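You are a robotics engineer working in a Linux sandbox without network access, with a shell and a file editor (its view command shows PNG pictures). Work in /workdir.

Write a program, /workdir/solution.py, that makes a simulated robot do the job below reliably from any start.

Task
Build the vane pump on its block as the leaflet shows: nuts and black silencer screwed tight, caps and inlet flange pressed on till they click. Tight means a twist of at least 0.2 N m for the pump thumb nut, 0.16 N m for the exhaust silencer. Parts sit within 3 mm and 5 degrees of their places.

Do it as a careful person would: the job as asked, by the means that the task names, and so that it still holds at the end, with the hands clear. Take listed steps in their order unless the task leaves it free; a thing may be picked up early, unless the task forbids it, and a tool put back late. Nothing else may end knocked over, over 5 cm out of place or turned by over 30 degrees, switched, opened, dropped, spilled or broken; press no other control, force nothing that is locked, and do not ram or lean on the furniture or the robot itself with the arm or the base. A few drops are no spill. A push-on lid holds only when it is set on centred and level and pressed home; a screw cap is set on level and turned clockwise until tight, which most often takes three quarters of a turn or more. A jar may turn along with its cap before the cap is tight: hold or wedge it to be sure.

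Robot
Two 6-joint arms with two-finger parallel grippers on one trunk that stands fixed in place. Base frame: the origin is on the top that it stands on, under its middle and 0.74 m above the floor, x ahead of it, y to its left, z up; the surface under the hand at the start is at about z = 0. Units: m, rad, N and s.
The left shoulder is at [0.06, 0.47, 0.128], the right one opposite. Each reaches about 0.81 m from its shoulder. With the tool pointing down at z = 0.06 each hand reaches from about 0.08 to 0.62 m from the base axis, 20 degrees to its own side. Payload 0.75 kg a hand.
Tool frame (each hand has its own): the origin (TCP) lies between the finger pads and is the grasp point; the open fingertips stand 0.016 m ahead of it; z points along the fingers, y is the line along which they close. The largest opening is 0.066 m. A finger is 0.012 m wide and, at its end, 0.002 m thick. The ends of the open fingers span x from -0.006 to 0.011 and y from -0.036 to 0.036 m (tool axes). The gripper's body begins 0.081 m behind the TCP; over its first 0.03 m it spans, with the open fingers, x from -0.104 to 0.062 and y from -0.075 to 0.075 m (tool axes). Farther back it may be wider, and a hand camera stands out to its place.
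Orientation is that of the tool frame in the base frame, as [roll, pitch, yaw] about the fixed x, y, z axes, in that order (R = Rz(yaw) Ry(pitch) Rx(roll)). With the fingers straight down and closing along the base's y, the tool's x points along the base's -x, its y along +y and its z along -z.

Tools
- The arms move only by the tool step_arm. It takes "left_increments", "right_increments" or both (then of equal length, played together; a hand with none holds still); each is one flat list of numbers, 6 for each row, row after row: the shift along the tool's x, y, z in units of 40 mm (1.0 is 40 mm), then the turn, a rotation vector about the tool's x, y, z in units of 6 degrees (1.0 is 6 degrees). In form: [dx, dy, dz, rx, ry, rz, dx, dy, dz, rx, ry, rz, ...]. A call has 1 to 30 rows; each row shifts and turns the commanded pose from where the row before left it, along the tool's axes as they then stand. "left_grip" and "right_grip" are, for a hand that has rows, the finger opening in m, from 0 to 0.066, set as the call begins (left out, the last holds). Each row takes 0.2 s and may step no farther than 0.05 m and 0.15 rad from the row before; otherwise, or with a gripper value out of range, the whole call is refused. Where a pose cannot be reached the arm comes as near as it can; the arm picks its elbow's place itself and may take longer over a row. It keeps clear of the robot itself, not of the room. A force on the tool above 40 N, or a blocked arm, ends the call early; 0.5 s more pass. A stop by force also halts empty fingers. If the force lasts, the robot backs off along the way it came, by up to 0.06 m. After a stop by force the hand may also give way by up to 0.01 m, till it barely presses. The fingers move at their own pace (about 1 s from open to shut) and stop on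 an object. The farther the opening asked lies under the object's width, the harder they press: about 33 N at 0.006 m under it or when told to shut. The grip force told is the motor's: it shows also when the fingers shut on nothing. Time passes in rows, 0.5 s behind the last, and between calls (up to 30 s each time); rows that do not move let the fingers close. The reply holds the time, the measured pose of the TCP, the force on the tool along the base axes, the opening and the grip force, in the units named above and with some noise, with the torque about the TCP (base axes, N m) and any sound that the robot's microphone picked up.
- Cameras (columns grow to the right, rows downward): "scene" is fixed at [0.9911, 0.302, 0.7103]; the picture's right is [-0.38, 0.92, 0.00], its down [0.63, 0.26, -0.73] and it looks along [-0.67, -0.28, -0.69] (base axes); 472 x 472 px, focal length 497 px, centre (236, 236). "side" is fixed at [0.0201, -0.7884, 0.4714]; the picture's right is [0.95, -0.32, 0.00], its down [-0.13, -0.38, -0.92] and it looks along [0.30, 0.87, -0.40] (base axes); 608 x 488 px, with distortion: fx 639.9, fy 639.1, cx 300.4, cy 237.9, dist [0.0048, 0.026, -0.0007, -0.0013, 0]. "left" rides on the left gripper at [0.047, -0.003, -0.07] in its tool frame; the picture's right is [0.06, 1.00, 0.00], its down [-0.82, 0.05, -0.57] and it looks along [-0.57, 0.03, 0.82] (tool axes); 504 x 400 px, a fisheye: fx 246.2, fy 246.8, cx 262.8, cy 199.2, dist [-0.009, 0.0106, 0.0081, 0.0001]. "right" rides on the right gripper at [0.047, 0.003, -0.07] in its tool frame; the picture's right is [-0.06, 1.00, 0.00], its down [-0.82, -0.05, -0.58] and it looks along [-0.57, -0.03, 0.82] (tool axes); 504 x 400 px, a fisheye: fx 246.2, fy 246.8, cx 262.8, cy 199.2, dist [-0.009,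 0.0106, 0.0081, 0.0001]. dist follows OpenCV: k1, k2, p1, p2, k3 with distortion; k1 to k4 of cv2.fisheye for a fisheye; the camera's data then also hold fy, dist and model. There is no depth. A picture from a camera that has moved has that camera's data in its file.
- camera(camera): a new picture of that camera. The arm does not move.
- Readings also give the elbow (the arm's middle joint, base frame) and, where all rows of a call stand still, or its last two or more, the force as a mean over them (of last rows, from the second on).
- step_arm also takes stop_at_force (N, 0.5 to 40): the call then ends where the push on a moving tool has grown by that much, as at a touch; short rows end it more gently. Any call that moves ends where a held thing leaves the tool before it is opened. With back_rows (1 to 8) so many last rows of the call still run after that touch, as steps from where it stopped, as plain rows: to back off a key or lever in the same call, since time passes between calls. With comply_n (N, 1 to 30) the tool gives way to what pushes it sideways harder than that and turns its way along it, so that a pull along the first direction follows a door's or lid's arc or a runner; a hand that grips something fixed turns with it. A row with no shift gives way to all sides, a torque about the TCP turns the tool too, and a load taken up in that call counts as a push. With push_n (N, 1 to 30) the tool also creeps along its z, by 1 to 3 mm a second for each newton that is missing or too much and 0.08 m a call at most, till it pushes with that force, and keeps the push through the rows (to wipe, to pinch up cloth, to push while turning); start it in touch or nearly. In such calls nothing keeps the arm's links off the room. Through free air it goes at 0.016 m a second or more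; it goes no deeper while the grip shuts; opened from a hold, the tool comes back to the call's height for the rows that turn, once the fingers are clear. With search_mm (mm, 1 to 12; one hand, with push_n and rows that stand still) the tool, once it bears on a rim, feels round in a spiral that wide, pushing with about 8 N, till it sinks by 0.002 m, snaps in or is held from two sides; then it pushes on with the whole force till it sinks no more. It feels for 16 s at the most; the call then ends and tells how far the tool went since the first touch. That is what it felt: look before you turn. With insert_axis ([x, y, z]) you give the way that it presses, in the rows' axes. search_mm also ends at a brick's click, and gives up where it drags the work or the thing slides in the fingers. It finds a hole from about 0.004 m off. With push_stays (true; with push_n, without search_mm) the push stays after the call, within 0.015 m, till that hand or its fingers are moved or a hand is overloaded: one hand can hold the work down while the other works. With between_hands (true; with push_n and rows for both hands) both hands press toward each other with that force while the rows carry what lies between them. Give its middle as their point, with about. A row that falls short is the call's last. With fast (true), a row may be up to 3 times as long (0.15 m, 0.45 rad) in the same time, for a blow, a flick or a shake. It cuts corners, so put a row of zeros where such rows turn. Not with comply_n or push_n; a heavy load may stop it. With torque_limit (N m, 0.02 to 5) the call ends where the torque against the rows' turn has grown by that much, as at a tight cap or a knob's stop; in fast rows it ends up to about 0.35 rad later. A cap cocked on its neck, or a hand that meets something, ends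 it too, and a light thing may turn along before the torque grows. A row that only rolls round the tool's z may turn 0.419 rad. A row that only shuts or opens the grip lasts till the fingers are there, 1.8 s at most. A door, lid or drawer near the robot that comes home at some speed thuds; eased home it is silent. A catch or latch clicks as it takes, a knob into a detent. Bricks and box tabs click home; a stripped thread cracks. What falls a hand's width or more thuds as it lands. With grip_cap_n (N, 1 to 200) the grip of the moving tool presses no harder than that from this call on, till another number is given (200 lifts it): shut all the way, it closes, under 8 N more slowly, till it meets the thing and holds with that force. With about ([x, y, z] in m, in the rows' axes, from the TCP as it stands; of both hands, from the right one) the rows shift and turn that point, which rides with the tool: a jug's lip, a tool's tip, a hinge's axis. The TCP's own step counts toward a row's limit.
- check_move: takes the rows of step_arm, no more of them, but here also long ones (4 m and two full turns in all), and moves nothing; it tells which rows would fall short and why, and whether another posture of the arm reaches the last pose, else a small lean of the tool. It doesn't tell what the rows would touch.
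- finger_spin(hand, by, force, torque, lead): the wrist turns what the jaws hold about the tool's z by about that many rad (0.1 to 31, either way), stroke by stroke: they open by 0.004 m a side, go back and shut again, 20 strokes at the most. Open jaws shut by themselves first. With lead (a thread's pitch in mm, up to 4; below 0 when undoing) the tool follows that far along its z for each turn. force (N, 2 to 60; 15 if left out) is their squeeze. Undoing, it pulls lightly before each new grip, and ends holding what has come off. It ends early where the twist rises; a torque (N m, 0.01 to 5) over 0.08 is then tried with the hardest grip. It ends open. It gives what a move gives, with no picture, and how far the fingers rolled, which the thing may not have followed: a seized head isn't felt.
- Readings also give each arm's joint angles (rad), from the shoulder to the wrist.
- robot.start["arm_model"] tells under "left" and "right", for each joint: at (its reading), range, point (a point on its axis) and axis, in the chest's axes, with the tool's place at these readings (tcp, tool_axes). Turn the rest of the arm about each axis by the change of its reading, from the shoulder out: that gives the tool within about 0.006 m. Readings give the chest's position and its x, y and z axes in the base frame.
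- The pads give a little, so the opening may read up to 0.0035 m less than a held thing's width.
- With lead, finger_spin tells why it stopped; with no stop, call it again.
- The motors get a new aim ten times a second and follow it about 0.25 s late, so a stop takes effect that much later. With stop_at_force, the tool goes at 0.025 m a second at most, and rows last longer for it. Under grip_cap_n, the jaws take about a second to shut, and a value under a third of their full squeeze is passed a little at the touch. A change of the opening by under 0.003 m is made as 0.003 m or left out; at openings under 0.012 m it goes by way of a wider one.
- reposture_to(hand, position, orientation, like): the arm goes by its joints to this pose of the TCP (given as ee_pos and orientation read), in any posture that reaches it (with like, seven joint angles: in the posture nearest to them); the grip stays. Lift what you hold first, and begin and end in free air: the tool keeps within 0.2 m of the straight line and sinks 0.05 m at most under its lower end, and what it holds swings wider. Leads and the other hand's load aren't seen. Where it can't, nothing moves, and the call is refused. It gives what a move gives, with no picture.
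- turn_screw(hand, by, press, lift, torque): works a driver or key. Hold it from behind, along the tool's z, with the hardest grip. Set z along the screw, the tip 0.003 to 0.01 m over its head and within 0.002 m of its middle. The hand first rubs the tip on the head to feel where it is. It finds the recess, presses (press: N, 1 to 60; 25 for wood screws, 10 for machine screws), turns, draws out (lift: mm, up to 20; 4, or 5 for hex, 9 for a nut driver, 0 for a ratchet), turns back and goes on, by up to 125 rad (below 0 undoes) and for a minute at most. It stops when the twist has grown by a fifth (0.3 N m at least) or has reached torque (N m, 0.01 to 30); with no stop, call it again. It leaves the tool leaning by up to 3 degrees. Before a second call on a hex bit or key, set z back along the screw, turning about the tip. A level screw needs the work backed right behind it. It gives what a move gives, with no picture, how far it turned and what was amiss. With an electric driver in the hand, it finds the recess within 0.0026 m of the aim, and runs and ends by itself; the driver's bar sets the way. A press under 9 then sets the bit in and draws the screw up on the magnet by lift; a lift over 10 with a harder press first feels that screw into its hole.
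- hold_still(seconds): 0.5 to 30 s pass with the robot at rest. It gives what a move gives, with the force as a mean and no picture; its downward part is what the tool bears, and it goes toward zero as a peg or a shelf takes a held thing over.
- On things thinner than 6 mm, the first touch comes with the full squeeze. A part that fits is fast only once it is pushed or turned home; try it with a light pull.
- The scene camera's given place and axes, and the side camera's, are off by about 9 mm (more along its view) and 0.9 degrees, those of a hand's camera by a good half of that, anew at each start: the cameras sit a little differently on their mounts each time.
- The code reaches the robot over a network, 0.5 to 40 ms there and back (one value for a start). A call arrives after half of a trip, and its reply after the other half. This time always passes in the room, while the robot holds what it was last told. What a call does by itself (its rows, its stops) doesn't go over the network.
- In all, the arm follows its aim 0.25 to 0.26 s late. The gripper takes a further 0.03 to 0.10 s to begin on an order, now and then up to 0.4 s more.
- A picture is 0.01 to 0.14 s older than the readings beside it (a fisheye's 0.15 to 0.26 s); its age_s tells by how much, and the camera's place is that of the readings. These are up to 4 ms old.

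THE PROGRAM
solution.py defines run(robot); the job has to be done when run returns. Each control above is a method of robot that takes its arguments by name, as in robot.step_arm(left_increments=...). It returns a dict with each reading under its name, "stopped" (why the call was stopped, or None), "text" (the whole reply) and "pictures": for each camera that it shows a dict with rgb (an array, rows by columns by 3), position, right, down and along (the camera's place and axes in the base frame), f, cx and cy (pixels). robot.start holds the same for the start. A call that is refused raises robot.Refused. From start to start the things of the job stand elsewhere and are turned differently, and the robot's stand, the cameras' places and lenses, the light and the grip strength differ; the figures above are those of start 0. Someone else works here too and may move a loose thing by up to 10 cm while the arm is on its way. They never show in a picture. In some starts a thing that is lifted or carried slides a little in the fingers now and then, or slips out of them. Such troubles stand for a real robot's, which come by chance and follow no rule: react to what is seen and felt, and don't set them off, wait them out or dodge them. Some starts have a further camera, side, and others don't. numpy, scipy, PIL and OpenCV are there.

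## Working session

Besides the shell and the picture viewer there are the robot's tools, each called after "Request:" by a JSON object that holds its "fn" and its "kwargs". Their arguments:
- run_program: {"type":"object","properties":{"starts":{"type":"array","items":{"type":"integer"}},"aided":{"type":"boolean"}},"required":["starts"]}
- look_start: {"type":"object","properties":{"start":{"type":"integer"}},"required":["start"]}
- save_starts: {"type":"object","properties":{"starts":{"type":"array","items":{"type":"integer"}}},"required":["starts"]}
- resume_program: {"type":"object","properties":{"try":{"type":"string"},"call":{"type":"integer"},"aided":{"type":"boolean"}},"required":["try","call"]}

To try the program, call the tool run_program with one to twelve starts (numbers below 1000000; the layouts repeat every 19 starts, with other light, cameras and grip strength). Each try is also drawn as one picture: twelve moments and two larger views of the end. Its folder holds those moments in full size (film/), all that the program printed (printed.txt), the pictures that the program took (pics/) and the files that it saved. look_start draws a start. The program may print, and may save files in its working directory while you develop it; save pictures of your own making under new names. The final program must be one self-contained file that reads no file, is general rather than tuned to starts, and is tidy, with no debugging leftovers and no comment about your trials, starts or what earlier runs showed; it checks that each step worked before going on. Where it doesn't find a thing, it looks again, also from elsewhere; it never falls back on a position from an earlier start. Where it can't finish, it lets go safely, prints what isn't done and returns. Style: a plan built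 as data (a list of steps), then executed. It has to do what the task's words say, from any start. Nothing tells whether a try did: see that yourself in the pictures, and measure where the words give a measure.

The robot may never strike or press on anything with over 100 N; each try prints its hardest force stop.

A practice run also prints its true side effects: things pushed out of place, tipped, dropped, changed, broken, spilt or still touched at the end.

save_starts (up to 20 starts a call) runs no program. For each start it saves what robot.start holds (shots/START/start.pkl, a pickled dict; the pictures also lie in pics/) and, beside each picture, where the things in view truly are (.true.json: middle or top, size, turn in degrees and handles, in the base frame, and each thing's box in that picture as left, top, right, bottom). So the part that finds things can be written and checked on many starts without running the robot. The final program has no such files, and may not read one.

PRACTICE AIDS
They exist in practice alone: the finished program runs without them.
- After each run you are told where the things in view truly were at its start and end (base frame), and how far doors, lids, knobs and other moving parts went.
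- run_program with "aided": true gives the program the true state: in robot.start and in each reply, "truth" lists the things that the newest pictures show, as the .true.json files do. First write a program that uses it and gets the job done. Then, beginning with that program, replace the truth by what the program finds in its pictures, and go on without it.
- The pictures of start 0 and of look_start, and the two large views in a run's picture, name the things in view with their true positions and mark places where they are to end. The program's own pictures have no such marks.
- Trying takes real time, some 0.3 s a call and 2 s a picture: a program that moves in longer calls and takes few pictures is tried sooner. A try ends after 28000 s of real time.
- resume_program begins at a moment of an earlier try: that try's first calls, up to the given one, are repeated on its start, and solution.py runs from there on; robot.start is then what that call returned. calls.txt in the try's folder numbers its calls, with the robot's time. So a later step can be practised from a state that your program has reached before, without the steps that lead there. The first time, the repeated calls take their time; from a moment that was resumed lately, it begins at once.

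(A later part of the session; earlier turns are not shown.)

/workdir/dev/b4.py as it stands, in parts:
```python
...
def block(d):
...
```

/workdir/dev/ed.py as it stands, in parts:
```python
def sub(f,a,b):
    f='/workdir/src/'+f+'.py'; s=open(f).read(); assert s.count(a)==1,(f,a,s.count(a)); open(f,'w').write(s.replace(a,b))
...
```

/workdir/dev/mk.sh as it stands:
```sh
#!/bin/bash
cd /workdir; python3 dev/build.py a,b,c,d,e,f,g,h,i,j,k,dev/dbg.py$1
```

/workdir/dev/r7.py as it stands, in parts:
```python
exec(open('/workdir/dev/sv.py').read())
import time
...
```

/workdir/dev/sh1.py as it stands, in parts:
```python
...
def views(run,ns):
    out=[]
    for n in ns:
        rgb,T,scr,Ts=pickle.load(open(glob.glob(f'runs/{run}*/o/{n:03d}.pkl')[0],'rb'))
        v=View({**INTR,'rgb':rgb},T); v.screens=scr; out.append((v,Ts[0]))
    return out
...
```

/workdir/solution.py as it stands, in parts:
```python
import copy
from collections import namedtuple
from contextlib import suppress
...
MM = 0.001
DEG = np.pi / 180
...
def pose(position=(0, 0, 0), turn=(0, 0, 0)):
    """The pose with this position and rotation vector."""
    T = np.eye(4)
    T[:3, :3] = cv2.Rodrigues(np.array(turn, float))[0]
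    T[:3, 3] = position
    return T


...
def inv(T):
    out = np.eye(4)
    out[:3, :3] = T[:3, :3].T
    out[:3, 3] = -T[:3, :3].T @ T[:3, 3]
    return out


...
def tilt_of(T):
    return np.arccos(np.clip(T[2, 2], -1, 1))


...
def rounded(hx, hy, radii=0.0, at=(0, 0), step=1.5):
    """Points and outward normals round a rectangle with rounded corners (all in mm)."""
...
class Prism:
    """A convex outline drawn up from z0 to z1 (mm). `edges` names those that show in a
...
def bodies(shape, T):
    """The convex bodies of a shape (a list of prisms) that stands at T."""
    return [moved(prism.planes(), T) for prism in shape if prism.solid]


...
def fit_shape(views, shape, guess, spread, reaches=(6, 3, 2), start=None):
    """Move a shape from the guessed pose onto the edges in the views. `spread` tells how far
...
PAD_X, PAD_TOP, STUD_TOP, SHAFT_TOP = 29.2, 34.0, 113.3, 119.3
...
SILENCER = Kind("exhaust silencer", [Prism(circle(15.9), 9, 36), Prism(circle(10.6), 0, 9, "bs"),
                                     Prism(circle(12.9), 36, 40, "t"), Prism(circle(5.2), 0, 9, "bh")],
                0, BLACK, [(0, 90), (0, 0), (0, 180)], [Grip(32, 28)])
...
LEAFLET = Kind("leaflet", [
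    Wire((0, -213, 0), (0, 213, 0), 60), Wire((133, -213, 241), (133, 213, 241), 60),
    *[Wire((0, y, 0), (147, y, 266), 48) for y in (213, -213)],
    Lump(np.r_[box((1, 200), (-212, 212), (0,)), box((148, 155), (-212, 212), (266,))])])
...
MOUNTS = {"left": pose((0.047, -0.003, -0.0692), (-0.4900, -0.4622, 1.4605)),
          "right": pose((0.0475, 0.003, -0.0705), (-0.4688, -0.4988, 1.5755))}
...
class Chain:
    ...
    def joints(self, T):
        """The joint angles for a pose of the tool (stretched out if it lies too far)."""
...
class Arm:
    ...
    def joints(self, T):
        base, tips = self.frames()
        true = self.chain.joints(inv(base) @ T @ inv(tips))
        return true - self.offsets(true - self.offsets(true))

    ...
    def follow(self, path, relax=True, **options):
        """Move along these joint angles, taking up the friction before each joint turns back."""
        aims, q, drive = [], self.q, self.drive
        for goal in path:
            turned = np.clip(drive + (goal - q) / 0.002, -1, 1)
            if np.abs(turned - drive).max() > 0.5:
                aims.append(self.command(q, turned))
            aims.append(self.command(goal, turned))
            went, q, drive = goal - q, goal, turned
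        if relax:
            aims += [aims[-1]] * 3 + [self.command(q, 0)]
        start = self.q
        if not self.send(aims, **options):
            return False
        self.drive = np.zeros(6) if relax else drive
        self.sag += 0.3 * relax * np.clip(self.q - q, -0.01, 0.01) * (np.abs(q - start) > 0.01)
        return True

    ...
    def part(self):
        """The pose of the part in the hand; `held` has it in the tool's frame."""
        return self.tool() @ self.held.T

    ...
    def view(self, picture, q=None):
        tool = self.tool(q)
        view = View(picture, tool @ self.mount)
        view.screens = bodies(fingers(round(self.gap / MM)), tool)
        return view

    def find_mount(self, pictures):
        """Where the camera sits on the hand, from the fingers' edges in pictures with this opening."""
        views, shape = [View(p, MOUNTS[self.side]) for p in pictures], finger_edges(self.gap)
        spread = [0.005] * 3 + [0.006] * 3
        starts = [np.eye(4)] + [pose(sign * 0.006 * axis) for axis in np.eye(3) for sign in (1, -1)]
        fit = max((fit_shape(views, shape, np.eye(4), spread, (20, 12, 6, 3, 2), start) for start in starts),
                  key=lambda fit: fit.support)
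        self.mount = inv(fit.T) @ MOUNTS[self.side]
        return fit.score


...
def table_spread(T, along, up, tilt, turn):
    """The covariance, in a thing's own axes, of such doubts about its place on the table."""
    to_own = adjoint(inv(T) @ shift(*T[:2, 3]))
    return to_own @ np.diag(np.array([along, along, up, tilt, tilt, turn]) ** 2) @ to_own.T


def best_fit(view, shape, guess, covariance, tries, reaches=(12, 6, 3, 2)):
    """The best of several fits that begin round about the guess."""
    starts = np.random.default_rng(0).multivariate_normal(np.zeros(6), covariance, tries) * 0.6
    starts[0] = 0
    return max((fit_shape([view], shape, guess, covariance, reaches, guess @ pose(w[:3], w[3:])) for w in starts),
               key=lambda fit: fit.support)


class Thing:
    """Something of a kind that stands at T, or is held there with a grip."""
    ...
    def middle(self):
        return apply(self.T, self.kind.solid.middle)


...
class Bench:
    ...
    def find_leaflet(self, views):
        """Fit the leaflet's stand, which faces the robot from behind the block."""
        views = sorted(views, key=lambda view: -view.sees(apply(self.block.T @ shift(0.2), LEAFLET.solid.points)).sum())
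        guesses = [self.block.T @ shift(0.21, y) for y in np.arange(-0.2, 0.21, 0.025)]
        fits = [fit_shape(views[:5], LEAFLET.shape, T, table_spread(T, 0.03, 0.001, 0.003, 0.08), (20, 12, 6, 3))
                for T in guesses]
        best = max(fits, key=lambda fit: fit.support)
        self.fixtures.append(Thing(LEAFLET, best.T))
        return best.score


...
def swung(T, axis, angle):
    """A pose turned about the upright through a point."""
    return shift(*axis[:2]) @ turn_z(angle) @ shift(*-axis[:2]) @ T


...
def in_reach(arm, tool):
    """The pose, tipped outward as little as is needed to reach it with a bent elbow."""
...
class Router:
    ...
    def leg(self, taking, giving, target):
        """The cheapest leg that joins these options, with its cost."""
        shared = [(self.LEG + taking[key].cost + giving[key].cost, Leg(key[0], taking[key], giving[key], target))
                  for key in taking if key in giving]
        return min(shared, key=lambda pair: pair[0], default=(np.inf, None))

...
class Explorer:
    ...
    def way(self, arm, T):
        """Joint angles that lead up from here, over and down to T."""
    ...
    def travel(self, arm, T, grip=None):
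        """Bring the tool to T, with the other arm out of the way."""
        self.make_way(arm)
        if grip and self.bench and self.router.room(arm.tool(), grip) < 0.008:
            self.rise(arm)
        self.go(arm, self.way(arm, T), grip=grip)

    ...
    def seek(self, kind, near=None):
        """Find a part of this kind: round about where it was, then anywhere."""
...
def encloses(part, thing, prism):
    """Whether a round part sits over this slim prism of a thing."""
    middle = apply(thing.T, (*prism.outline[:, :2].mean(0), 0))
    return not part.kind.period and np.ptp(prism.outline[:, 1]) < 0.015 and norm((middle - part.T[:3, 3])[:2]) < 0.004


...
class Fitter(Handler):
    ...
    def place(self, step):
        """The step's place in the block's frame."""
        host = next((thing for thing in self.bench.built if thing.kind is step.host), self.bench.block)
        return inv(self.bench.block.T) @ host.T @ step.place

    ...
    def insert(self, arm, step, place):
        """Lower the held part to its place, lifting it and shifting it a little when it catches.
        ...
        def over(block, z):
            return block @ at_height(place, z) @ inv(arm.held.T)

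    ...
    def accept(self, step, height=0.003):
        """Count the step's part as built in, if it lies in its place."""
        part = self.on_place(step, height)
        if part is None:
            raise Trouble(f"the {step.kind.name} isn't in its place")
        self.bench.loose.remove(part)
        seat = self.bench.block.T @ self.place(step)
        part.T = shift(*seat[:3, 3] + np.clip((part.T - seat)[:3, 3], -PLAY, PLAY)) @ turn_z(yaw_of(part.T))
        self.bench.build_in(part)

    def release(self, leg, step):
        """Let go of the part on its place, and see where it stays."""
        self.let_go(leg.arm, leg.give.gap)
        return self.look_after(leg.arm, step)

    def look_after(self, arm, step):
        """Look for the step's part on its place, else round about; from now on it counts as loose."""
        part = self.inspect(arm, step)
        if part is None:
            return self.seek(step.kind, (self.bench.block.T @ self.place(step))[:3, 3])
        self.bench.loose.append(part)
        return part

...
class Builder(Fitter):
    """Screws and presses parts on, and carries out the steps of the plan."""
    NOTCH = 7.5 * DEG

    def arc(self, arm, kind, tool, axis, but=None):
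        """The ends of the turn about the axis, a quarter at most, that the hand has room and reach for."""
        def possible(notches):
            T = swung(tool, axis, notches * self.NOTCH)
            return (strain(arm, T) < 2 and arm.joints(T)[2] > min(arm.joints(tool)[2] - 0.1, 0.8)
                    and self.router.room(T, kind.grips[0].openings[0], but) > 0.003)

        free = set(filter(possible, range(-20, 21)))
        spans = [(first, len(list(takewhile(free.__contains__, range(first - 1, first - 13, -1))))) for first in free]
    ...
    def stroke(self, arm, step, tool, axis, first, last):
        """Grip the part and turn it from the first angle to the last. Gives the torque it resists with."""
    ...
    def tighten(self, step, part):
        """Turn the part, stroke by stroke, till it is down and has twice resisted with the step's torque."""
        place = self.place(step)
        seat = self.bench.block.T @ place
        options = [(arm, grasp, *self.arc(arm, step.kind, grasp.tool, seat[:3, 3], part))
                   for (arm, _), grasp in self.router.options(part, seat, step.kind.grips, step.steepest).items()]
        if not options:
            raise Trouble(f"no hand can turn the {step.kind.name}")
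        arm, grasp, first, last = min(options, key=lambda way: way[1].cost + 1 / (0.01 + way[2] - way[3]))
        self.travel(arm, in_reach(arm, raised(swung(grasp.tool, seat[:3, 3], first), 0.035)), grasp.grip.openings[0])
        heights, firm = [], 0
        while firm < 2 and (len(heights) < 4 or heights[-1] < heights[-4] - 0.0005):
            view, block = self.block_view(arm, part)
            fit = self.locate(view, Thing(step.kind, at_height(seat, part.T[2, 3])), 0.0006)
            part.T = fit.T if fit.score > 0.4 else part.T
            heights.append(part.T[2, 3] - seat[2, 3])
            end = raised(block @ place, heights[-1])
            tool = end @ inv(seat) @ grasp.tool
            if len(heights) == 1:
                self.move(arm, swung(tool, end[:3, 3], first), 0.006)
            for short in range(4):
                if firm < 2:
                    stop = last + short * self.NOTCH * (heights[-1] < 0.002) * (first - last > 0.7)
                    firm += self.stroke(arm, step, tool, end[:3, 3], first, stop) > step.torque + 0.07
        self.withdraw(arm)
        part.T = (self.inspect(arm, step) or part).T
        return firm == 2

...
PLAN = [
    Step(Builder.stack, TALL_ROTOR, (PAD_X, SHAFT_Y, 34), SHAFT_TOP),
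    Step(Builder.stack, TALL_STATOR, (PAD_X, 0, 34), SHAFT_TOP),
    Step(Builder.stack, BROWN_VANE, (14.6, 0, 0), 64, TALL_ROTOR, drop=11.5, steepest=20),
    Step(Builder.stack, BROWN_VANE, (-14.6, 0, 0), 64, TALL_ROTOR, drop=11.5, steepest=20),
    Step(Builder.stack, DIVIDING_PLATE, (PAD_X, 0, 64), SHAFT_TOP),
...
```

```bash
cd /workdir; cat dev/build.py dev/ed.py; awk 'length>120 && !/#DEV/ {print FILENAME": "FNR": "$0}' src/*.py; grep -n "tilt_of" -r src dev/dbg.py dev/drop.py; grep -n "find_mount\|find_leaflet\|\.settle(\|\.release(\|\.look_after(" src/*.py | cut -c1-150
```

```text
import sys,glob,re
files=sys.argv[1].split(',')
out=''
for f in files:
    f=f if '/' in f else glob.glob(f'/workdir/src/{f}_*.py')[0]
    out+=open(f).read()
if len(sys.argv)>2:
    out=''.join(l for l in out.splitlines(True) if not l.rstrip().endswith('#DEV'))
open('/workdir/solution.py','w').write(out)
compile(out,'solution.py','exec')
print(len(out.splitlines()),'lines')
def sub(f,a,b):
    f='/workdir/src/'+f+'.py'; s=open(f).read(); assert s.count(a)==1,(f,a,s.count(a)); open(f,'w').write(s.replace(a,b))
def span(f,a,b,new):
    f='/workdir/src/'+f+'.py'; s=open(f).read(); i=s.index(a); j=s.index(b,i) if b else len(s); open(f,'w').write(s[:i]+new+s[j:])
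src/b_vision.py: 57:             for i in (np.argmax(np.roll(facing, 1) * (facing <= 0) > 0), np.argmax(np.roll(facing, 1) * (facing > 0) < 0)):
src/c_parts.py: 28:     return [Prism(rounded(28, 54, [20.4, 20.4, 6.4, 6.4]), 0, height), *[Prism(hole, 0, height, "th") for hole in holes]]
src/d_arm.py: 198:         return [self.joints(start @ pose(way[:3] * share, way[3:] * share)) for share in np.arange(1, count + 1) / count]
src/f_bench.py: 33:     fits = [fit_shape([view], kind.shape, T, table_spread(T, 0.0012, 0.0006, 0.005, 0.01), (2, 2)) for view in views[:5]]
src/h_work.py: 170:         ways = [part.T] + [swung(part.T, part.middle(), np.pi)] * (kind.period > np.pi or kind is SILENCER and not upright)
src/i_fit.py: 77:             further = best_fit(seen, kind.shape, tool @ guess, doubt, tries, (14, 8, 4, 2, 2) if tries > 1 else (3, 2, 2))
src/i_fit.py: 207:                 self.travel(arm, in_reach(arm, over(self.bench.block.T, SHAFT_TOP * MM if step.host else hover + 0.012)))
src/i_fit.py: 238:             view.screens = view.screens + bodies([prism for prism in thing.kind.shape if thing.T[2, 3] + prism.z1 > level
src/a_geom.py:84:def tilt_of(T):
src/d_arm.py:246:    def find_mount(self, pictures):
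src/f_bench.py:153:    def find_leaflet(self, views):
src/h_work.py:136:        self.bench.find_leaflet(views)
src/h_work.py:147:                arm.find_mount([picture for owner, _, picture in shots if owner is arm][::4])
src/i_fit.py:55:        if self.settle(arm, part.T @ G, 0.001)[2] > 0.005:
src/i_fit.py:212:                self.settle(arm, over(block, hover), 0.001, 2, arm.held.T)
src/i_fit.py:214:            self.settle(arm, over(aim, hover), 0.0008, 2, arm.held.T)
src/i_fit.py:304:        return self.look_after(leg.arm, step)
src/i_fit.py:335:            self.release(leg, step)
src/j_fasten.py:41:                return self.release(leg, step)
src/j_fasten.py:47:        self.settle(arm, swung(tool, axis, first), 0.002, 2)
src/j_fasten.py:107:        self.settle(arm, raised(tool, step.drop + 0.004), 0.001, 2)
src/j_fasten.py:115:        self.look_after(arm, step)
src/j_fasten.py:132:                    self.look_after(arm, step)
```

```bash
cd /workdir; cat > /tmp/e1.py <<'EOF'
import sys; sys.path.insert(0,'/workdir/dev')
from ed import *
sub('a_geom','''def tilt_of(T):
    return np.arccos(np.clip(T[2, 2], -1, 1))


''','')
sub('a_geom','import copy\n','''"""Builds the vane pump on its block, with two arms and their hand cameras.

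The program looks over the table, calibrates the arms on the block, finds the parts by their edges
and colours, and carries out the steps of PLAN (at the end of this file). After each step it looks
whether the part sits in its place; if not, it finds the part again and repeats the step.
"""
import copy
''')
sub('b_vision','''            for i in (np.argmax(np.roll(facing, 1) * (facing <= 0) > 0), np.argmax(np.roll(facing, 1) * (facing > 0) < 0)):
''','''            before = np.roll(facing, 1)
            for i in (np.argmax((before > 0) & (facing <= 0)), np.argmax((before < 0) & (facing > 0))):
''')
sub('c_parts','''    return [Prism(rounded(28, 54, [20.4, 20.4, 6.4, 6.4]), 0, height), *[Prism(hole, 0, height, "th") for hole in holes]]
''','''    outline = rounded(28, 54, [20.4, 20.4, 6.4, 6.4])
    return [Prism(outline, 0, height), *[Prism(hole, 0, height, "th") for hole in holes]]
''')
sub('d_arm','''        return [self.joints(start @ pose(way[:3] * share, way[3:] * share)) for share in np.arange(1, count + 1) / count]
''','''        shares = np.arange(1, count + 1) / count
        return [self.joints(start @ pose(way[:3] * share, way[3:] * share)) for share in shares]
''')
sub('d_arm','went, q, drive = goal - q, goal, turned','q, drive = goal, turned')
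sub('d_arm','''        self.mount = inv(fit.T) @ MOUNTS[self.side]
        return fit.score
''','''        self.mount = inv(fit.T) @ MOUNTS[self.side]
''')
sub('f_bench','''    fits = [fit_shape([view], kind.shape, T, table_spread(T, 0.0012, 0.0006, 0.005, 0.01), (2, 2)) for view in views[:5]]
''','''    doubt = table_spread(T, 0.0012, 0.0006, 0.005, 0.01)
    fits = [fit_shape([view], kind.shape, T, doubt, (2, 2)) for view in views[:5]]
''')
sub('f_bench','''        best = max(fits, key=lambda fit: fit.support)
        self.fixtures.append(Thing(LEAFLET, best.T))
        return best.score
''','''        self.fixtures.append(Thing(LEAFLET, max(fits, key=lambda fit: fit.support).T))
''')
sub('h_work','''        ways = [part.T] + [swung(part.T, part.middle(), np.pi)] * (kind.period > np.pi or kind is SILENCER and not upright)
''','''        ways = [part.T]
        if kind.period > np.pi or kind is SILENCER and not upright:
            ways.append(swung(part.T, part.middle(), np.pi))
''')
sub('i_fit','''            further = best_fit(seen, kind.shape, tool @ guess, doubt, tries, (14, 8, 4, 2, 2) if tries > 1 else (3, 2, 2))
''','''            reaches = (14, 8, 4, 2, 2) if tries > 1 else (3, 2, 2)
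            further = best_fit(seen, kind.shape, tool @ guess, doubt, tries, reaches)
''')
sub('i_fit','''                self.travel(arm, in_reach(arm, over(self.bench.block.T, SHAFT_TOP * MM if step.host else hover + 0.012)))
''','''                lookout = SHAFT_TOP * MM if step.host else hover + 0.012
                self.travel(arm, in_reach(arm, over(self.bench.block.T, lookout)))
''')
sub('i_fit','''            view.screens = view.screens + bodies([prism for prism in thing.kind.shape if thing.T[2, 3] + prism.z1 > level
                                                  and not encloses(part, thing, prism)], thing.T)
''','''            higher = [prism for prism in thing.kind.shape
                      if thing.T[2, 3] + prism.z1 > level and not encloses(part, thing, prism)]
            view.screens = view.screens + bodies(higher, thing.T)
''')
sub('i_fit','''        return self.look_after(leg.arm, step)
''','''        self.look_after(leg.arm, step)
''')
sub('i_fit','''        if part is None:
            return self.seek(step.kind, (self.bench.block.T @ self.place(step))[:3, 3])
        self.bench.loose.append(part)
        return part
''','''        if part is None:
            self.seek(step.kind, (self.bench.block.T @ self.place(step))[:3, 3])
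        else:
            self.bench.loose.append(part)
''')
sub('j_fasten','''                return self.release(leg, step)
''','''                self.release(leg, step)
                return
''')
sub('j_fasten','''        """Turn the part, stroke by stroke, till it is down and has twice resisted with the step's torque."""
''','''        """Turn the part, stroke by stroke, till it is down and has twice resisted with the step's torque. As the
        pads slip over the knurls the torque rises and falls, so the last strokes end at different angles."""
''')
sub('j_fasten','''    NOTCH = 7.5 * DEG
''','''    NOTCH = 7.5 * DEG
    WRIST_FRICTION = 0.07
''')
sub('j_fasten','''                    firm += self.stroke(arm, step, tool, end[:3, 3], first, stop) > step.torque + 0.07
''','''                    firm += self.stroke(arm, step, tool, end[:3, 3], first, stop) > step.torque + self.WRIST_FRICTION
''')
EOF
python3 /tmp/e1.py; python3 dev/build.py a,b,c,d,e,f,g,h,i,j,k strip; awk 'length>120' solution.py; grep -n "trace\|note(\|DEV\|open(\|truth" solution.py; cp -r src /tmp/src_044; cp solution.py /tmp/sol_044.py
```

```text
2059 lines
```

Request:
{"fn": "run_program", "kwargs": {"starts": [304,305,306,307,308,309,310,311,312,313], "aided": false}}

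```text
start 304: the program ran to its end; ended at 2532 s after 1310 calls; force stops 1, the hardest at 40 N; side effects: none; picture: runs/044_start304/film.png
truly, at the start (base frame, m): tall rotor middle [0.231, 0.293, 0.015], turned -158.0 degrees; tall stator middle [0.141, 0.097, 0.015], turned -82.0 degrees; dividing plate middle [0.441, 0.218, 0.005], turned 93.0 degrees; short rotor middle [0.236, -0.108, 0.01], turned -94.0 degrees; short stator middle [0.48, -0.156, 0.01], turned -164.0 degrees; end plate middle [0.288, -0.252, 0.006], turned 28.0 degrees; brown vane middle [0.24, 0.104, 0.019], turned -90.0 degrees; brown vane middle [0.24, 0.068, 0.019], turned -90.0 degrees; black vane middle [0.24, 0.032, 0.014], turned -90.0 degrees; black vane middle [0.24, -0.004, 0.014], turned -90.0 degrees; pump thumb nut middle [0.388, -0.211, 0.009], turned -166.0 degrees; pump thumb nut middle [0.321, -0.16, 0.009], turned -79.0 degrees; shaft cap middle [0.41, -0.283, 0.009], turned -96.0 degrees; inlet flange middle [0.264, 0.212, 0.015], turned 2.0 degrees; ballast cap middle [0.643, 0.255, 0.009], turned 42.0 degrees; exhaust silencer middle [0.521, -0.073, 0.016], turned 153.0 degrees
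truly, at the end (base frame, m): tall rotor middle [0.39, 0.056, 0.049], turned 90.0 degrees; tall stator middle [0.39, 0.05, 0.049], turned -90.0 degrees; dividing plate middle [0.39, 0.05, 0.069], turned -90.0 degrees; short rotor middle [0.39, 0.055, 0.084], turned -90.0 degrees; short stator middle [0.39, 0.049, 0.084], turned -90.0 degrees; end plate middle [0.39, 0.05, 0.1], turned -90.0 degrees; brown vane middle [0.376, 0.056, 0.049], turned 91.0 degrees; brown vane middle [0.404, 0.056, 0.049], turned -89.0 degrees; black vane middle [0.376, 0.055, 0.084], turned 90.0 degrees; black vane middle [0.404, 0.056, 0.084], turned -91.0 degrees; pump thumb nut middle [0.39, 0.092, 0.115], turned -13.0 degrees; pump thumb nut middle [0.39, 0.008, 0.115], turned -149.0 degrees; shaft cap middle [0.39, 0.056, 0.117], turned -81.0 degrees; inlet flange middle [0.318, 0.101, 0.047], turned 25.0 degrees; ballast cap middle [0.318, 0.05, 0.041], turned 87.0 degrees; exhaust silencer middle [0.318, -0.001, 0.052], turned 19.0 degrees
stack the black vane: the black vane has slid too far in the fingers
The pump is built.

start 305: the program ran to its end; ended at 2311 s after 1227 calls; force stops 0; side effects: none; picture: runs/044_start305/film.png
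truly, at the start (base frame, m): tall rotor middle [0.338, 0.205, 0.015], turned -25.0 degrees; tall stator middle [0.153, 0.325, 0.015], turned 48.0 degrees; dividing plate middle [0.389, 0.31, 0.005], turned 138.0 degrees; short rotor middle [0.184, -0.291, 0.01], turned -118.0 degrees; short stator middle [0.418, -0.181, 0.01], turned -123.0 degrees; end plate middle [0.255, -0.117, 0.006], turned 79.0 degrees; brown vane middle [0.19, 0.104, 0.019], turned -90.0 degrees; brown vane middle [0.19, 0.068, 0.019], turned -90.0 degrees; black vane middle [0.19, 0.032, 0.014], turned -90.0 degrees; black vane middle [0.19, -0.004, 0.014], turned -90.0 degrees; pump thumb nut middle [0.264, 0.191, 0.009], turned -91.0 degrees; pump thumb nut middle [0.272, -0.227, 0.009], turned -166.0 degrees; shaft cap middle [0.085, -0.063, 0.009], turned 145.0 degrees; inlet flange middle [0.457, 0.112, 0.015], turned -90.0 degrees; ballast cap middle [0.322, 0.47, 0.009], turned 139.0 degrees; exhaust silencer middle [0.457, -0.077, 0.016], turned -127.0 degrees
truly, at the end (base frame, m): tall rotor middle [0.34, 0.056, 0.049], turned 89.0 degrees; tall stator middle [0.341, 0.05, 0.049], turned -90.0 degrees; dividing plate middle [0.34, 0.049, 0.069], turned -90.0 degrees; short rotor middle [0.34, 0.056, 0.084], turned -90.0 degrees; short stator middle [0.34, 0.05, 0.084], turned -90.0 degrees; end plate middle [0.34, 0.05, 0.1], turned -90.0 degrees; brown vane middle [0.325, 0.056, 0.049], turned 89.0 degrees; brown vane middle [0.355, 0.055, 0.049], turned -90.0 degrees; black vane middle [0.354, 0.056, 0.084], turned -90.0 degrees; black vane middle [0.326, 0.056, 0.084], turned 88.0 degrees; pump thumb nut middle [0.34, 0.008, 0.115], turned 46.0 degrees; pump thumb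 nut middle [0.34, 0.092, 0.115], turned -88.0 degrees; shaft cap middle [0.34, 0.056, 0.117], turned 132.0 degrees; inlet flange middle [0.268, 0.101, 0.047], turned -61.0 degrees; ballast cap middle [0.268, 0.05, 0.041], turned -71.0 degrees; exhaust silencer middle [0.268, -0.001, 0.052], turned 20.0 degrees
The pump is built.

start 306: the program ran to its end; ended at 2342 s after 1214 calls; force stops 0; side effects: none; picture: runs/044_start306/film.png
truly, at the start (base frame, m): tall rotor middle [0.199, 0.229, 0.015], turned 97.0 degrees; tall stator middle [0.48, 0.061, 0.015], turned 73.0 degrees; dividing plate middle [0.351, 0.36, 0.005], turned 127.0 degrees; short rotor middle [0.177, -0.001, 0.01], turned 116.0 degrees; short stator middle [0.247, -0.143, 0.01], turned 172.0 degrees; end plate middle [0.192, -0.268, 0.006], turned 17.0 degrees; brown vane middle [0.24, 0.104, 0.019], turned -90.0 degrees; brown vane middle [0.24, 0.068, 0.019], turned -90.0 degrees; black vane middle [0.24, 0.032, 0.014], turned -90.0 degrees; black vane middle [0.24, -0.004, 0.014], turned -90.0 degrees; pump thumb nut middle [0.395, -0.273, 0.009], turned 98.0 degrees; pump thumb nut middle [0.438, -0.366, 0.009], turned -109.0 degrees; shaft cap middle [0.342, -0.162, 0.009], turned 133.0 degrees; inlet flange middle [0.408, 0.254, 0.015], turned -82.0 degrees; ballast cap middle [0.53, 0.326, 0.009], turned -80.0 degrees; exhaust silencer middle [0.458, -0.103, 0.016], turned 122.0 degrees
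truly, at the end (base frame, m): tall rotor middle [0.39, 0.056, 0.049], turned -89.0 degrees; tall stator middle [0.39, 0.049, 0.049], turned -90.0 degrees; dividing plate middle [0.39, 0.05, 0.069], turned -90.0 degrees; short rotor middle [0.39, 0.055, 0.084], turned 92.0 degrees; short stator middle [0.39, 0.049, 0.084], turned -90.0 degrees; end plate middle [0.39, 0.049, 0.1], turned -90.0 degrees; brown vane middle [0.375, 0.056, 0.049], turned 90.0 degrees; brown vane middle [0.404, 0.056, 0.049], turned -89.0 degrees; black vane middle [0.404, 0.056, 0.084], turned -90.0 degrees; black vane middle [0.376, 0.055, 0.084], turned 94.0 degrees; pump thumb nut middle [0.39, 0.008, 0.115], turned 14.0 degrees; pump thumb nut middle [0.39, 0.092, 0.115], turned 81.0 degrees; shaft cap middle [0.39, 0.056, 0.117], turned 148.0 degrees; inlet flange middle [0.318, 0.101, 0.047], turned -92.0 degrees; ballast cap middle [0.318, 0.05, 0.041], turned -64.0 degrees; exhaust silencer middle [0.318, -0.001, 0.052], turned 97.0 degrees
The pump is built.

start 307: the program ran to its end; ended at 2448 s after 1322 calls; force stops 1, the hardest at 40 N; side effects: none; picture: runs/044_start307/film.png
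truly, at the start (base frame, m): tall rotor middle [0.387, -0.05, 0.015], turned 57.0 degrees; tall stator middle [0.188, 0.248, 0.015], turned 98.0 degrees; dividing plate middle [0.316, 0.224, 0.005], turned -87.0 degrees; short rotor middle [0.29, -0.113, 0.01], turned -161.0 degrees; short stator middle [0.128, -0.29, 0.01], turned -147.0 degrees; end plate middle [0.158, -0.164, 0.006], turned 17.0 degrees; brown vane middle [0.14, 0.104, 0.019], turned -90.0 degrees; brown vane middle [0.14, 0.068, 0.019], turned -90.0 degrees; black vane middle [0.14, 0.032, 0.014], turned -90.0 degrees; black vane middle [0.14, -0.004, 0.014], turned -90.0 degrees; pump thumb nut middle [0.307, -0.312, 0.009], turned 92.0 degrees; pump thumb nut middle [0.381, 0.143, 0.009], turned -89.0 degrees; shaft cap middle [0.331, -0.165, 0.009], turned -169.0 degrees; inlet flange middle [0.5, 0.322, 0.015], turned 78.0 degrees; ballast cap middle [0.357, 0.349, 0.009], turned -145.0 degrees; exhaust silencer middle [0.391, 0.067, 0.016], turned 178.0 degrees
truly, at the end (base frame, m): tall rotor middle [0.29, 0.056, 0.049], turned 90.0 degrees; tall stator middle [0.29, 0.05, 0.049], turned -90.0 degrees; dividing plate middle [0.29, 0.05, 0.069], turned -90.0 degrees; short rotor middle [0.29, 0.056, 0.084], turned -90.0 degrees; short stator middle [0.29, 0.05, 0.084], turned -90.0 degrees; end plate middle [0.29, 0.05, 0.1], turned -90.0 degrees; brown vane middle [0.276, 0.056, 0.049], turned 90.0 degrees; brown vane middle [0.304, 0.056, 0.049], turned -89.0 degrees; black vane middle [0.304, 0.056, 0.084], turned -90.0 degrees; black vane middle [0.276, 0.056, 0.084], turned 90.0 degrees; pump thumb nut middle [0.29, 0.092, 0.115], turned -63.0 degrees; pump thumb nut middle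 [0.29, 0.008, 0.115], turned -29.0 degrees; shaft cap middle [0.29, 0.056, 0.117], turned -126.0 degrees; inlet flange middle [0.218, 0.101, 0.047], turned -19.0 degrees; ballast cap middle [0.218, 0.05, 0.041], turned 35.0 degrees; exhaust silencer middle [0.218, -0.001, 0.052], turned -161.0 degrees
The pump is built.

start 308: the program ran to its end; ended at 1837 s after 1056 calls; force stops 1, the hardest at 40 N; side effects: vane end is still touched; picture: runs/044_start308/film.png
truly, at the start (base frame, m): tall rotor middle [0.341, 0.439, 0.015], turned 65.0 degrees; tall stator middle [0.059, 0.146, 0.015], turned 145.0 degrees; dividing plate middle [0.501, 0.431, 0.005], turned -137.0 degrees; short rotor middle [0.114, -0.021, 0.01], turned -89.0 degrees; short stator middle [0.307, -0.176, 0.01], turned -72.0 degrees; end plate middle [0.506, -0.215, 0.006], turned -65.0 degrees; brown vane middle [0.19, 0.154, 0.019], turned -90.0 degrees; brown vane middle [0.19, 0.118, 0.019], turned -90.0 degrees; black vane middle [0.19, 0.082, 0.014], turned -90.0 degrees; black vane middle [0.19, 0.046, 0.014], turned -90.0 degrees; pump thumb nut middle [0.448, 0.258, 0.009], turned 104.0 degrees; pump thumb nut middle [0.288, -0.064, 0.009], turned 72.0 degrees; shaft cap middle [0.395, -0.214, 0.009], turned -124.0 degrees; inlet flange middle [0.33, 0.284, 0.015], turned -82.0 degrees; ballast cap middle [0.116, 0.236, 0.009], turned 150.0 degrees; exhaust silencer middle [0.262, 0.264, 0.016], turned 44.0 degrees
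truly, at the end (base frame, m): tall rotor middle [0.34, 0.106, 0.049], turned 92.0 degrees; tall stator middle [0.341, 0.1, 0.049], turned -90.0 degrees; dividing plate middle [0.34, 0.1, 0.069], turned -90.0 degrees; short rotor middle [0.34, 0.106, 0.084], turned -90.0 degrees; short stator middle [0.341, 0.1, 0.084], turned -90.0 degrees; end plate middle [0.302, 0.448, 0.289], turned -1.0 degrees; brown vane middle [0.325, 0.106, 0.049], turned 91.0 degrees; brown vane middle [0.354, 0.106, 0.049], turned -89.0 degrees; black vane middle [0.354, 0.106, 0.099], turned -88.0 degrees; black vane middle [0.326, 0.106, 0.084], turned 90.0 degrees; pump thumb nut middle [0.448, 0.258, 0.009], turned 104.0 degrees; pump thumb nut middle [0.288, -0.064, 0.009], turned 72.0 degrees; shaft cap middle [0.395, -0.214, 0.009], turned -124.0 degrees; inlet flange middle [0.33, 0.284, 0.015], turned -82.0 degrees; ballast cap middle [0.116, 0.236, 0.009], turned 150.0 degrees; exhaust silencer middle [0.262, 0.264, 0.016], turned 44.0 degrees
stack the end plate: the end plate won't go in
stack the end plate: the end plate won't go in
stack the end plate: the end plate won't go in
stack the end plate: the end plate isn't between the fingers
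stack the end plate: the end plate won't go in
stack the end plate: there is no room to set the end plate down
Stopped: stack the end plate failed 6 times
Not done: stack the end plate; screw the pump thumb nut; screw the pump thumb nut; screw the exhaust silencer; press the shaft cap; press the ballast cap; press the inlet flange

start 309: the program ran to its end; ended at 2291 s after 1205 calls; force stops 0; side effects: none; picture: runs/044_start309/film.png
truly, at the start (base frame, m): tall rotor middle [0.061, 0.122, 0.015], turned 58.0 degrees; tall stator middle [0.082, 0.266, 0.015], turned 26.0 degrees; dividing plate middle [0.383, 0.378, 0.005], turned -37.0 degrees; short rotor middle [0.392, 0.028, 0.01], turned -84.0 degrees; short stator middle [0.159, -0.24, 0.01], turned 39.0 degrees; end plate middle [0.413, -0.385, 0.006], turned -33.0 degrees; brown vane middle [0.14, 0.054, 0.019], turned -90.0 degrees; brown vane middle [0.14, 0.018, 0.019], turned -90.0 degrees; black vane middle [0.14, -0.018, 0.014], turned -90.0 degrees; black vane middle [0.14, -0.054, 0.014], turned -90.0 degrees; pump thumb nut middle [0.275, 0.138, 0.009], turned 71.0 degrees; pump thumb nut middle [0.566, -0.164, 0.009], turned -97.0 degrees; shaft cap middle [0.141, -0.107, 0.009], turned 24.0 degrees; inlet flange middle [0.168, 0.13, 0.015], turned 170.0 degrees; ballast cap middle [0.316, -0.148, 0.009], turned 23.0 degrees; exhaust silencer middle [0.411, -0.167, 0.016], turned 81.0 degrees
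truly, at the end (base frame, m): tall stator middle [0.29, -0.001, 0.049], turned -90.0 degrees; dividing plate middle [0.29, 0.0, 0.069], turned -90.0 degrees; short rotor middle [0.29, 0.006, 0.084], turned -89.0 degrees; short stator middle [0.29, 0.0, 0.084], turned -90.0 degrees; end plate middle [0.29, -0.001, 0.1], turned -90.0 degrees; brown vane middle [0.276, 0.006, 0.049], turned 90.0 degrees; brown vane middle [0.304, 0.006, 0.049], turned -90.0 degrees; black vane middle [0.304, 0.006, 0.084], turned -91.0 degrees; black vane middle [0.276, 0.006, 0.084], turned 90.0 degrees; pump thumb nut middle [0.29, -0.042, 0.115], turned 141.0 degrees; pump thumb nut middle [0.29, 0.042, 0.115], turned 154.0 degrees; shaft cap middle [0.29, 0.006, 0.117], turned 39.0 degrees; inlet flange middle [0.218, 0.051, 0.047], turned -159.0 degrees; ballast cap middle [0.218, 0.0, 0.041], turned 112.0 degrees; exhaust silencer middle [0.218, -0.051, 0.052], turned -2.0 degrees; vacuum grease carton middle [0.61, -0.52, 0.023], turned -81.0 degrees
The pump is built.

start 310: the program ran to its end; ended at 1440 s after 807 calls; force stops 1, the hardest at 40 N; side effects: vane end is still touched; picture: runs/044_start310/film.png
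truly, at the start (base frame, m): tall rotor middle [0.505, 0.303, 0.015], turned -35.0 degrees; tall stator middle [0.163, 0.299, 0.015], turned 162.0 degrees; dividing plate middle [0.329, 0.271, 0.005], turned -113.0 degrees; short rotor middle [0.298, -0.132, 0.01], turned 119.0 degrees; short stator middle [0.113, 0.038, 0.01], turned 106.0 degrees; end plate middle [0.123, -0.175, 0.006], turned 51.0 degrees; brown vane middle [0.19, 0.104, 0.019], turned -90.0 degrees; brown vane middle [0.19, 0.068, 0.019], turned -90.0 degrees; black vane middle [0.19, 0.032, 0.014], turned -90.0 degrees; black vane middle [0.19, -0.004, 0.014], turned -90.0 degrees; pump thumb nut middle [0.37, -0.121, 0.009], turned 90.0 degrees; pump thumb nut middle [0.282, -0.241, 0.009], turned -122.0 degrees; shaft cap middle [0.441, -0.245, 0.009], turned -29.0 degrees; inlet flange middle [0.472, 0.167, 0.015], turned -124.0 degrees; ballast cap middle [0.228, 0.099, 0.009], turned 38.0 degrees; exhaust silencer middle [0.334, 0.424, 0.016], turned -99.0 degrees
truly, at the end (base frame, m): tall rotor middle [0.34, 0.056, 0.049], turned -91.0 degrees; tall stator middle [0.34, 0.049, 0.049], turned -90.0 degrees; dividing plate middle [0.341, 0.05, 0.069], turned -90.0 degrees; short rotor middle [0.34, 0.056, 0.084], turned 90.0 degrees; short stator middle [0.341, 0.05, 0.084], turned -90.0 degrees; end plate middle [0.314, 0.45, 0.292], turned 180.0 degrees; brown vane middle [0.326, 0.056, 0.049], turned 89.0 degrees; brown vane middle [0.354, 0.056, 0.049], turned -90.0 degrees; black vane middle [0.356, 0.055, 0.097], turned -90.0 degrees; black vane middle [0.326, 0.056, 0.084], turned 92.0 degrees; pump thumb nut middle [0.37, -0.121, 0.009], turned 90.0 degrees; pump thumb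 nut middle [0.282, -0.241, 0.009], turned -122.0 degrees; shaft cap middle [0.441, -0.245, 0.009], turned -29.0 degrees; inlet flange middle [0.472, 0.167, 0.015], turned -124.0 degrees; ballast cap middle [0.228, 0.099, 0.009], turned 38.0 degrees; exhaust silencer middle [0.334, 0.424, 0.016], turned -99.0 degrees
stack the short stator: the short stator isn't between the fingers
stack the end plate: the end plate won't go in
stack the end plate: the end plate won't go in
stack the end plate: there is no room to set the end plate down
stack the end plate: there is no room to set the end plate down
stack the end plate: there is no room to set the end plate down
stack the end plate: there is no room to set the end plate down
Stopped: stack the end plate failed 6 times
Not done: stack the end plate; screw the pump thumb nut; screw the pump thumb nut; screw the exhaust silencer; press the shaft cap; press the ballast cap; press the inlet flange

start 311: the program ran to its end; ended at 2481 s after 1300 calls; force stops 0; side effects: none; picture: runs/044_start311/film.png
truly, at the start (base frame, m): tall rotor middle [0.252, -0.106, 0.015], turned 23.0 degrees; tall stator middle [0.214, 0.329, 0.015], turned -10.0 degrees; dividing plate middle [0.263, 0.209, 0.005], turned -105.0 degrees; short rotor middle [0.352, -0.311, 0.01], turned 164.0 degrees; short stator middle [0.174, -0.233, 0.01], turned 2.0 degrees; end plate middle [0.495, -0.182, 0.006], turned -79.0 degrees; brown vane middle [0.24, 0.104, 0.019], turned -90.0 degrees; brown vane middle [0.24, 0.068, 0.019], turned -90.0 degrees; black vane middle [0.24, 0.032, 0.014], turned -90.0 degrees; black vane middle [0.24, -0.004, 0.014], turned -90.0 degrees; pump thumb nut middle [0.309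, -0.064, 0.009], turned -109.0 degrees; pump thumb nut middle [0.337, -0.125, 0.009], turned -97.0 degrees; shaft cap middle [0.419, 0.191, 0.009], turned 170.0 degrees; inlet flange middle [0.432, 0.285, 0.015], turned -106.0 degrees; ballast cap middle [0.107, 0.08, 0.009], turned 138.0 degrees; exhaust silencer middle [0.46, 0.36, 0.016], turned -25.0 degrees
truly, at the end (base frame, m): tall rotor middle [0.39, 0.056, 0.049], turned 90.0 degrees; tall stator middle [0.39, 0.049, 0.049], turned -90.0 degrees; dividing plate middle [0.39, 0.051, 0.069], turned -90.0 degrees; short stator middle [0.39, 0.05, 0.084], turned -90.0 degrees; end plate middle [0.39, 0.051, 0.1], turned -90.0 degrees; brown vane middle [0.374, 0.056, 0.049], turned 90.0 degrees; brown vane middle [0.404, 0.056, 0.049], turned -89.0 degrees; black vane middle [0.404, 0.056, 0.084], turned -94.0 degrees; black vane middle [0.376, 0.057, 0.084], turned 90.0 degrees; pump thumb nut middle [0.39, 0.008, 0.115], turned 42.0 degrees; pump thumb nut middle [0.39, 0.092, 0.115], turned 40.0 degrees; shaft cap middle [0.39, 0.056, 0.117], turned 139.0 degrees; inlet flange middle [0.318, 0.101, 0.047], turned -121.0 degrees; ballast cap middle [0.318, 0.05, 0.042], turned -133.0 degrees; exhaust silencer middle [0.318, -0.001, 0.052], turned -3.0 degrees
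stack the brown vane: the brown vane has slid too far in the fingers
The pump is built.

start 312: the program ran to its end; ended at 1173 s after 568 calls; force stops 0; side effects: none; picture: runs/044_start312/film.png
truly, at the start (base frame, m): tall rotor middle [0.159, 0.133, 0.015], turned 172.0 degrees; tall stator middle [0.18, 0.353, 0.015], turned 22.0 degrees; dividing plate middle [0.408, 0.345, 0.005], turned 58.0 degrees; short rotor middle [0.241, -0.283, 0.01], turned -71.0 degrees; short stator middle [0.302, -0.136, 0.01], turned -68.0 degrees; end plate middle [0.428, -0.225, 0.006], turned 107.0 degrees; brown vane middle [0.24, 0.104, 0.019], turned -90.0 degrees; brown vane middle [0.24, 0.068, 0.019], turned -90.0 degrees; black vane middle [0.24, 0.032, 0.014], turned -90.0 degrees; black vane middle [0.24, -0.004, 0.014], turned -90.0 degrees; pump thumb nut middle [0.508, -0.004, 0.009], turned -135.0 degrees; pump thumb nut middle [0.504, -0.149, 0.009], turned 134.0 degrees; shaft cap middle [0.425, -0.115, 0.009], turned 68.0 degrees; inlet flange middle [0.382, 0.241, 0.015], turned -49.0 degrees; ballast cap middle [0.281, 0.249, 0.009], turned -171.0 degrees; exhaust silencer middle [0.502, 0.217, 0.016], turned 49.0 degrees
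truly, at the end (base frame, m): tall rotor middle [0.39, 0.056, 0.049], turned -89.0 degrees; tall stator middle [0.39, 0.049, 0.049], turned -90.0 degrees; dividing plate middle [0.39, 0.05, 0.069], turned -90.0 degrees; short rotor middle [0.39, 0.056, 0.084], turned -90.0 degrees; short stator middle [0.39, 0.05, 0.084], turned -90.0 degrees; end plate middle [0.39, 0.05, 0.1], turned -90.0 degrees; brown vane middle [0.376, 0.056, 0.049], turned 94.0 degrees; brown vane middle [0.404, 0.057, 0.049], turned -89.0 degrees; black vane middle [0.404, 0.056, 0.084], turned -88.0 degrees; black vane middle [0.376, 0.057, 0.084], turned 91.0 degrees; pump thumb nut middle [0.201, -0.107, 0.009], turned -60.0 degrees; pump thumb nut middle [0.117, -0.1, 0.009], turned 165.0 degrees; shaft cap middle [0.425, -0.115, 0.009], turned 68.0 degrees; inlet flange middle [0.382, 0.241, 0.015], turned -49.0 degrees; ballast cap middle [0.281, 0.249, 0.009], turned -171.0 degrees; exhaust silencer middle [0.502, 0.217, 0.016], turned 49.0 degrees
screw the pump thumb nut: the pump thumb nut isn't between the fingers
screw the pump thumb nut: no hand can get at the pump thumb nut
screw the pump thumb nut: no hand can get at the pump thumb nut
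screw the pump thumb nut: no hand can get at the pump thumb nut
screw the pump thumb nut: no hand can get at the pump thumb nut
screw the pump thumb nut: no hand can get at the pump thumb nut
Stopped: screw the pump thumb nut failed 6 times
Not done: screw the pump thumb nut; screw the pump thumb nut; screw the exhaust silencer; press the shaft cap; press the ballast cap; press the inlet flange

start 313: the program ran to its end; ended at 2192 s after 1155 calls; force stops 0; side effects: none; picture: runs/044_start313/film.png
truly, at the start (base frame, m): tall rotor middle [0.389, 0.095, 0.015], turned -93.0 degrees; tall stator middle [0.241, 0.212, 0.015], turned 32.0 degrees; dividing plate middle [0.417, 0.247, 0.005], turned 95.0 degrees; short rotor middle [0.223, -0.197, 0.01], turned 82.0 degrees; short stator middle [0.3, -0.416, 0.01], turned -158.0 degrees; end plate middle [0.273, -0.304, 0.006], turned 29.0 degrees; brown vane middle [0.24, 0.004, 0.019], turned -90.0 degrees; brown vane middle [0.24, -0.032, 0.019], turned -90.0 degrees; black vane middle [0.24, -0.068, 0.014], turned -90.0 degrees; black vane middle [0.24, -0.104, 0.014], turned -90.0 degrees; pump thumb nut middle [0.422, -0.183, 0.009], turned 62.0 degrees; pump thumb nut middle [0.556, -0.37, 0.009], turned 178.0 degrees; shaft cap middle [0.166, -0.066, 0.009], turned 111.0 degrees; inlet flange middle [0.465, 0.09, 0.015], turned -138.0 degrees; ballast cap middle [0.083, -0.013, 0.009], turned -153.0 degrees; exhaust silencer middle [0.503, -0.033, 0.016], turned -155.0 degrees
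truly, at the end (base frame, m): tall rotor middle [0.39, -0.044, 0.049], turned -90.0 degrees; tall stator middle [0.39, -0.051, 0.049], turned -90.0 degrees; dividing plate middle [0.39, -0.05, 0.069], turned -90.0 degrees; short rotor middle [0.39, -0.044, 0.084], turned 90.0 degrees; short stator middle [0.39, -0.051, 0.084], turned -90.0 degrees; end plate middle [0.39, -0.05, 0.1], turned -90.0 degrees; brown vane middle [0.376, -0.045, 0.049], turned 90.0 degrees; brown vane middle [0.404, -0.045, 0.049], turned -90.0 degrees; black vane middle [0.404, -0.044, 0.084], turned -90.0 degrees; black vane middle [0.376, -0.044, 0.084], turned 90.0 degrees; pump thumb nut middle [0.39, -0.092, 0.115], turned -98.0 degrees; pump thumb nut middle [0.39, -0.008, 0.115], turned -31.0 degrees; shaft cap middle [0.39, -0.044, 0.117], turned 128.0 degrees; inlet flange middle [0.318, 0.001, 0.047], turned -139.0 degrees; ballast cap middle [0.318, -0.05, 0.041], turned -93.0 degrees; exhaust silencer middle [0.318, -0.101, 0.052], turned 115.0 degrees
The pump is built.
```

```bash
cd /workdir; ls runs/044_start308 runs/044_start308/pics | head -20; ls runs/044_start308/pics | wc -l; sed -n 380,400p runs/044_start308/calls.txt | cut -c1-150; dev/mk.sh
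```

```text
runs/044_start308:
calls.txt
film
film.png
pics
printed.txt
solution.py

runs/044_start308/pics:
000_left.json
000_left.png
000_right.json
000_right.png
000_scene.json
000_scene.png
000_side.json
000_side.png
006_left.json
006_left.png
009_left.json
538
380 715.2 s camera
381 717.4 s step_arm
382 719.1 s step_arm
383 720.2 s step_arm
384 721.1 s step_arm
385 722.1 s step_arm
386 723.0 s step_arm
387 724.1 s step_arm
388 724.1 s camera
389 726.7 s step_arm
390 730.0 s step_arm
391 730.0 s camera
392 732.5 s step_arm
393 734.2 s step_arm
394 734.2 s camera
395 736.4 s step_arm
396 738.1 s step_arm
397 739.2 s step_arm
398 740.1 s step_arm
399 741.5 s step_arm
400 742.4 s step_arm
2145 lines
```

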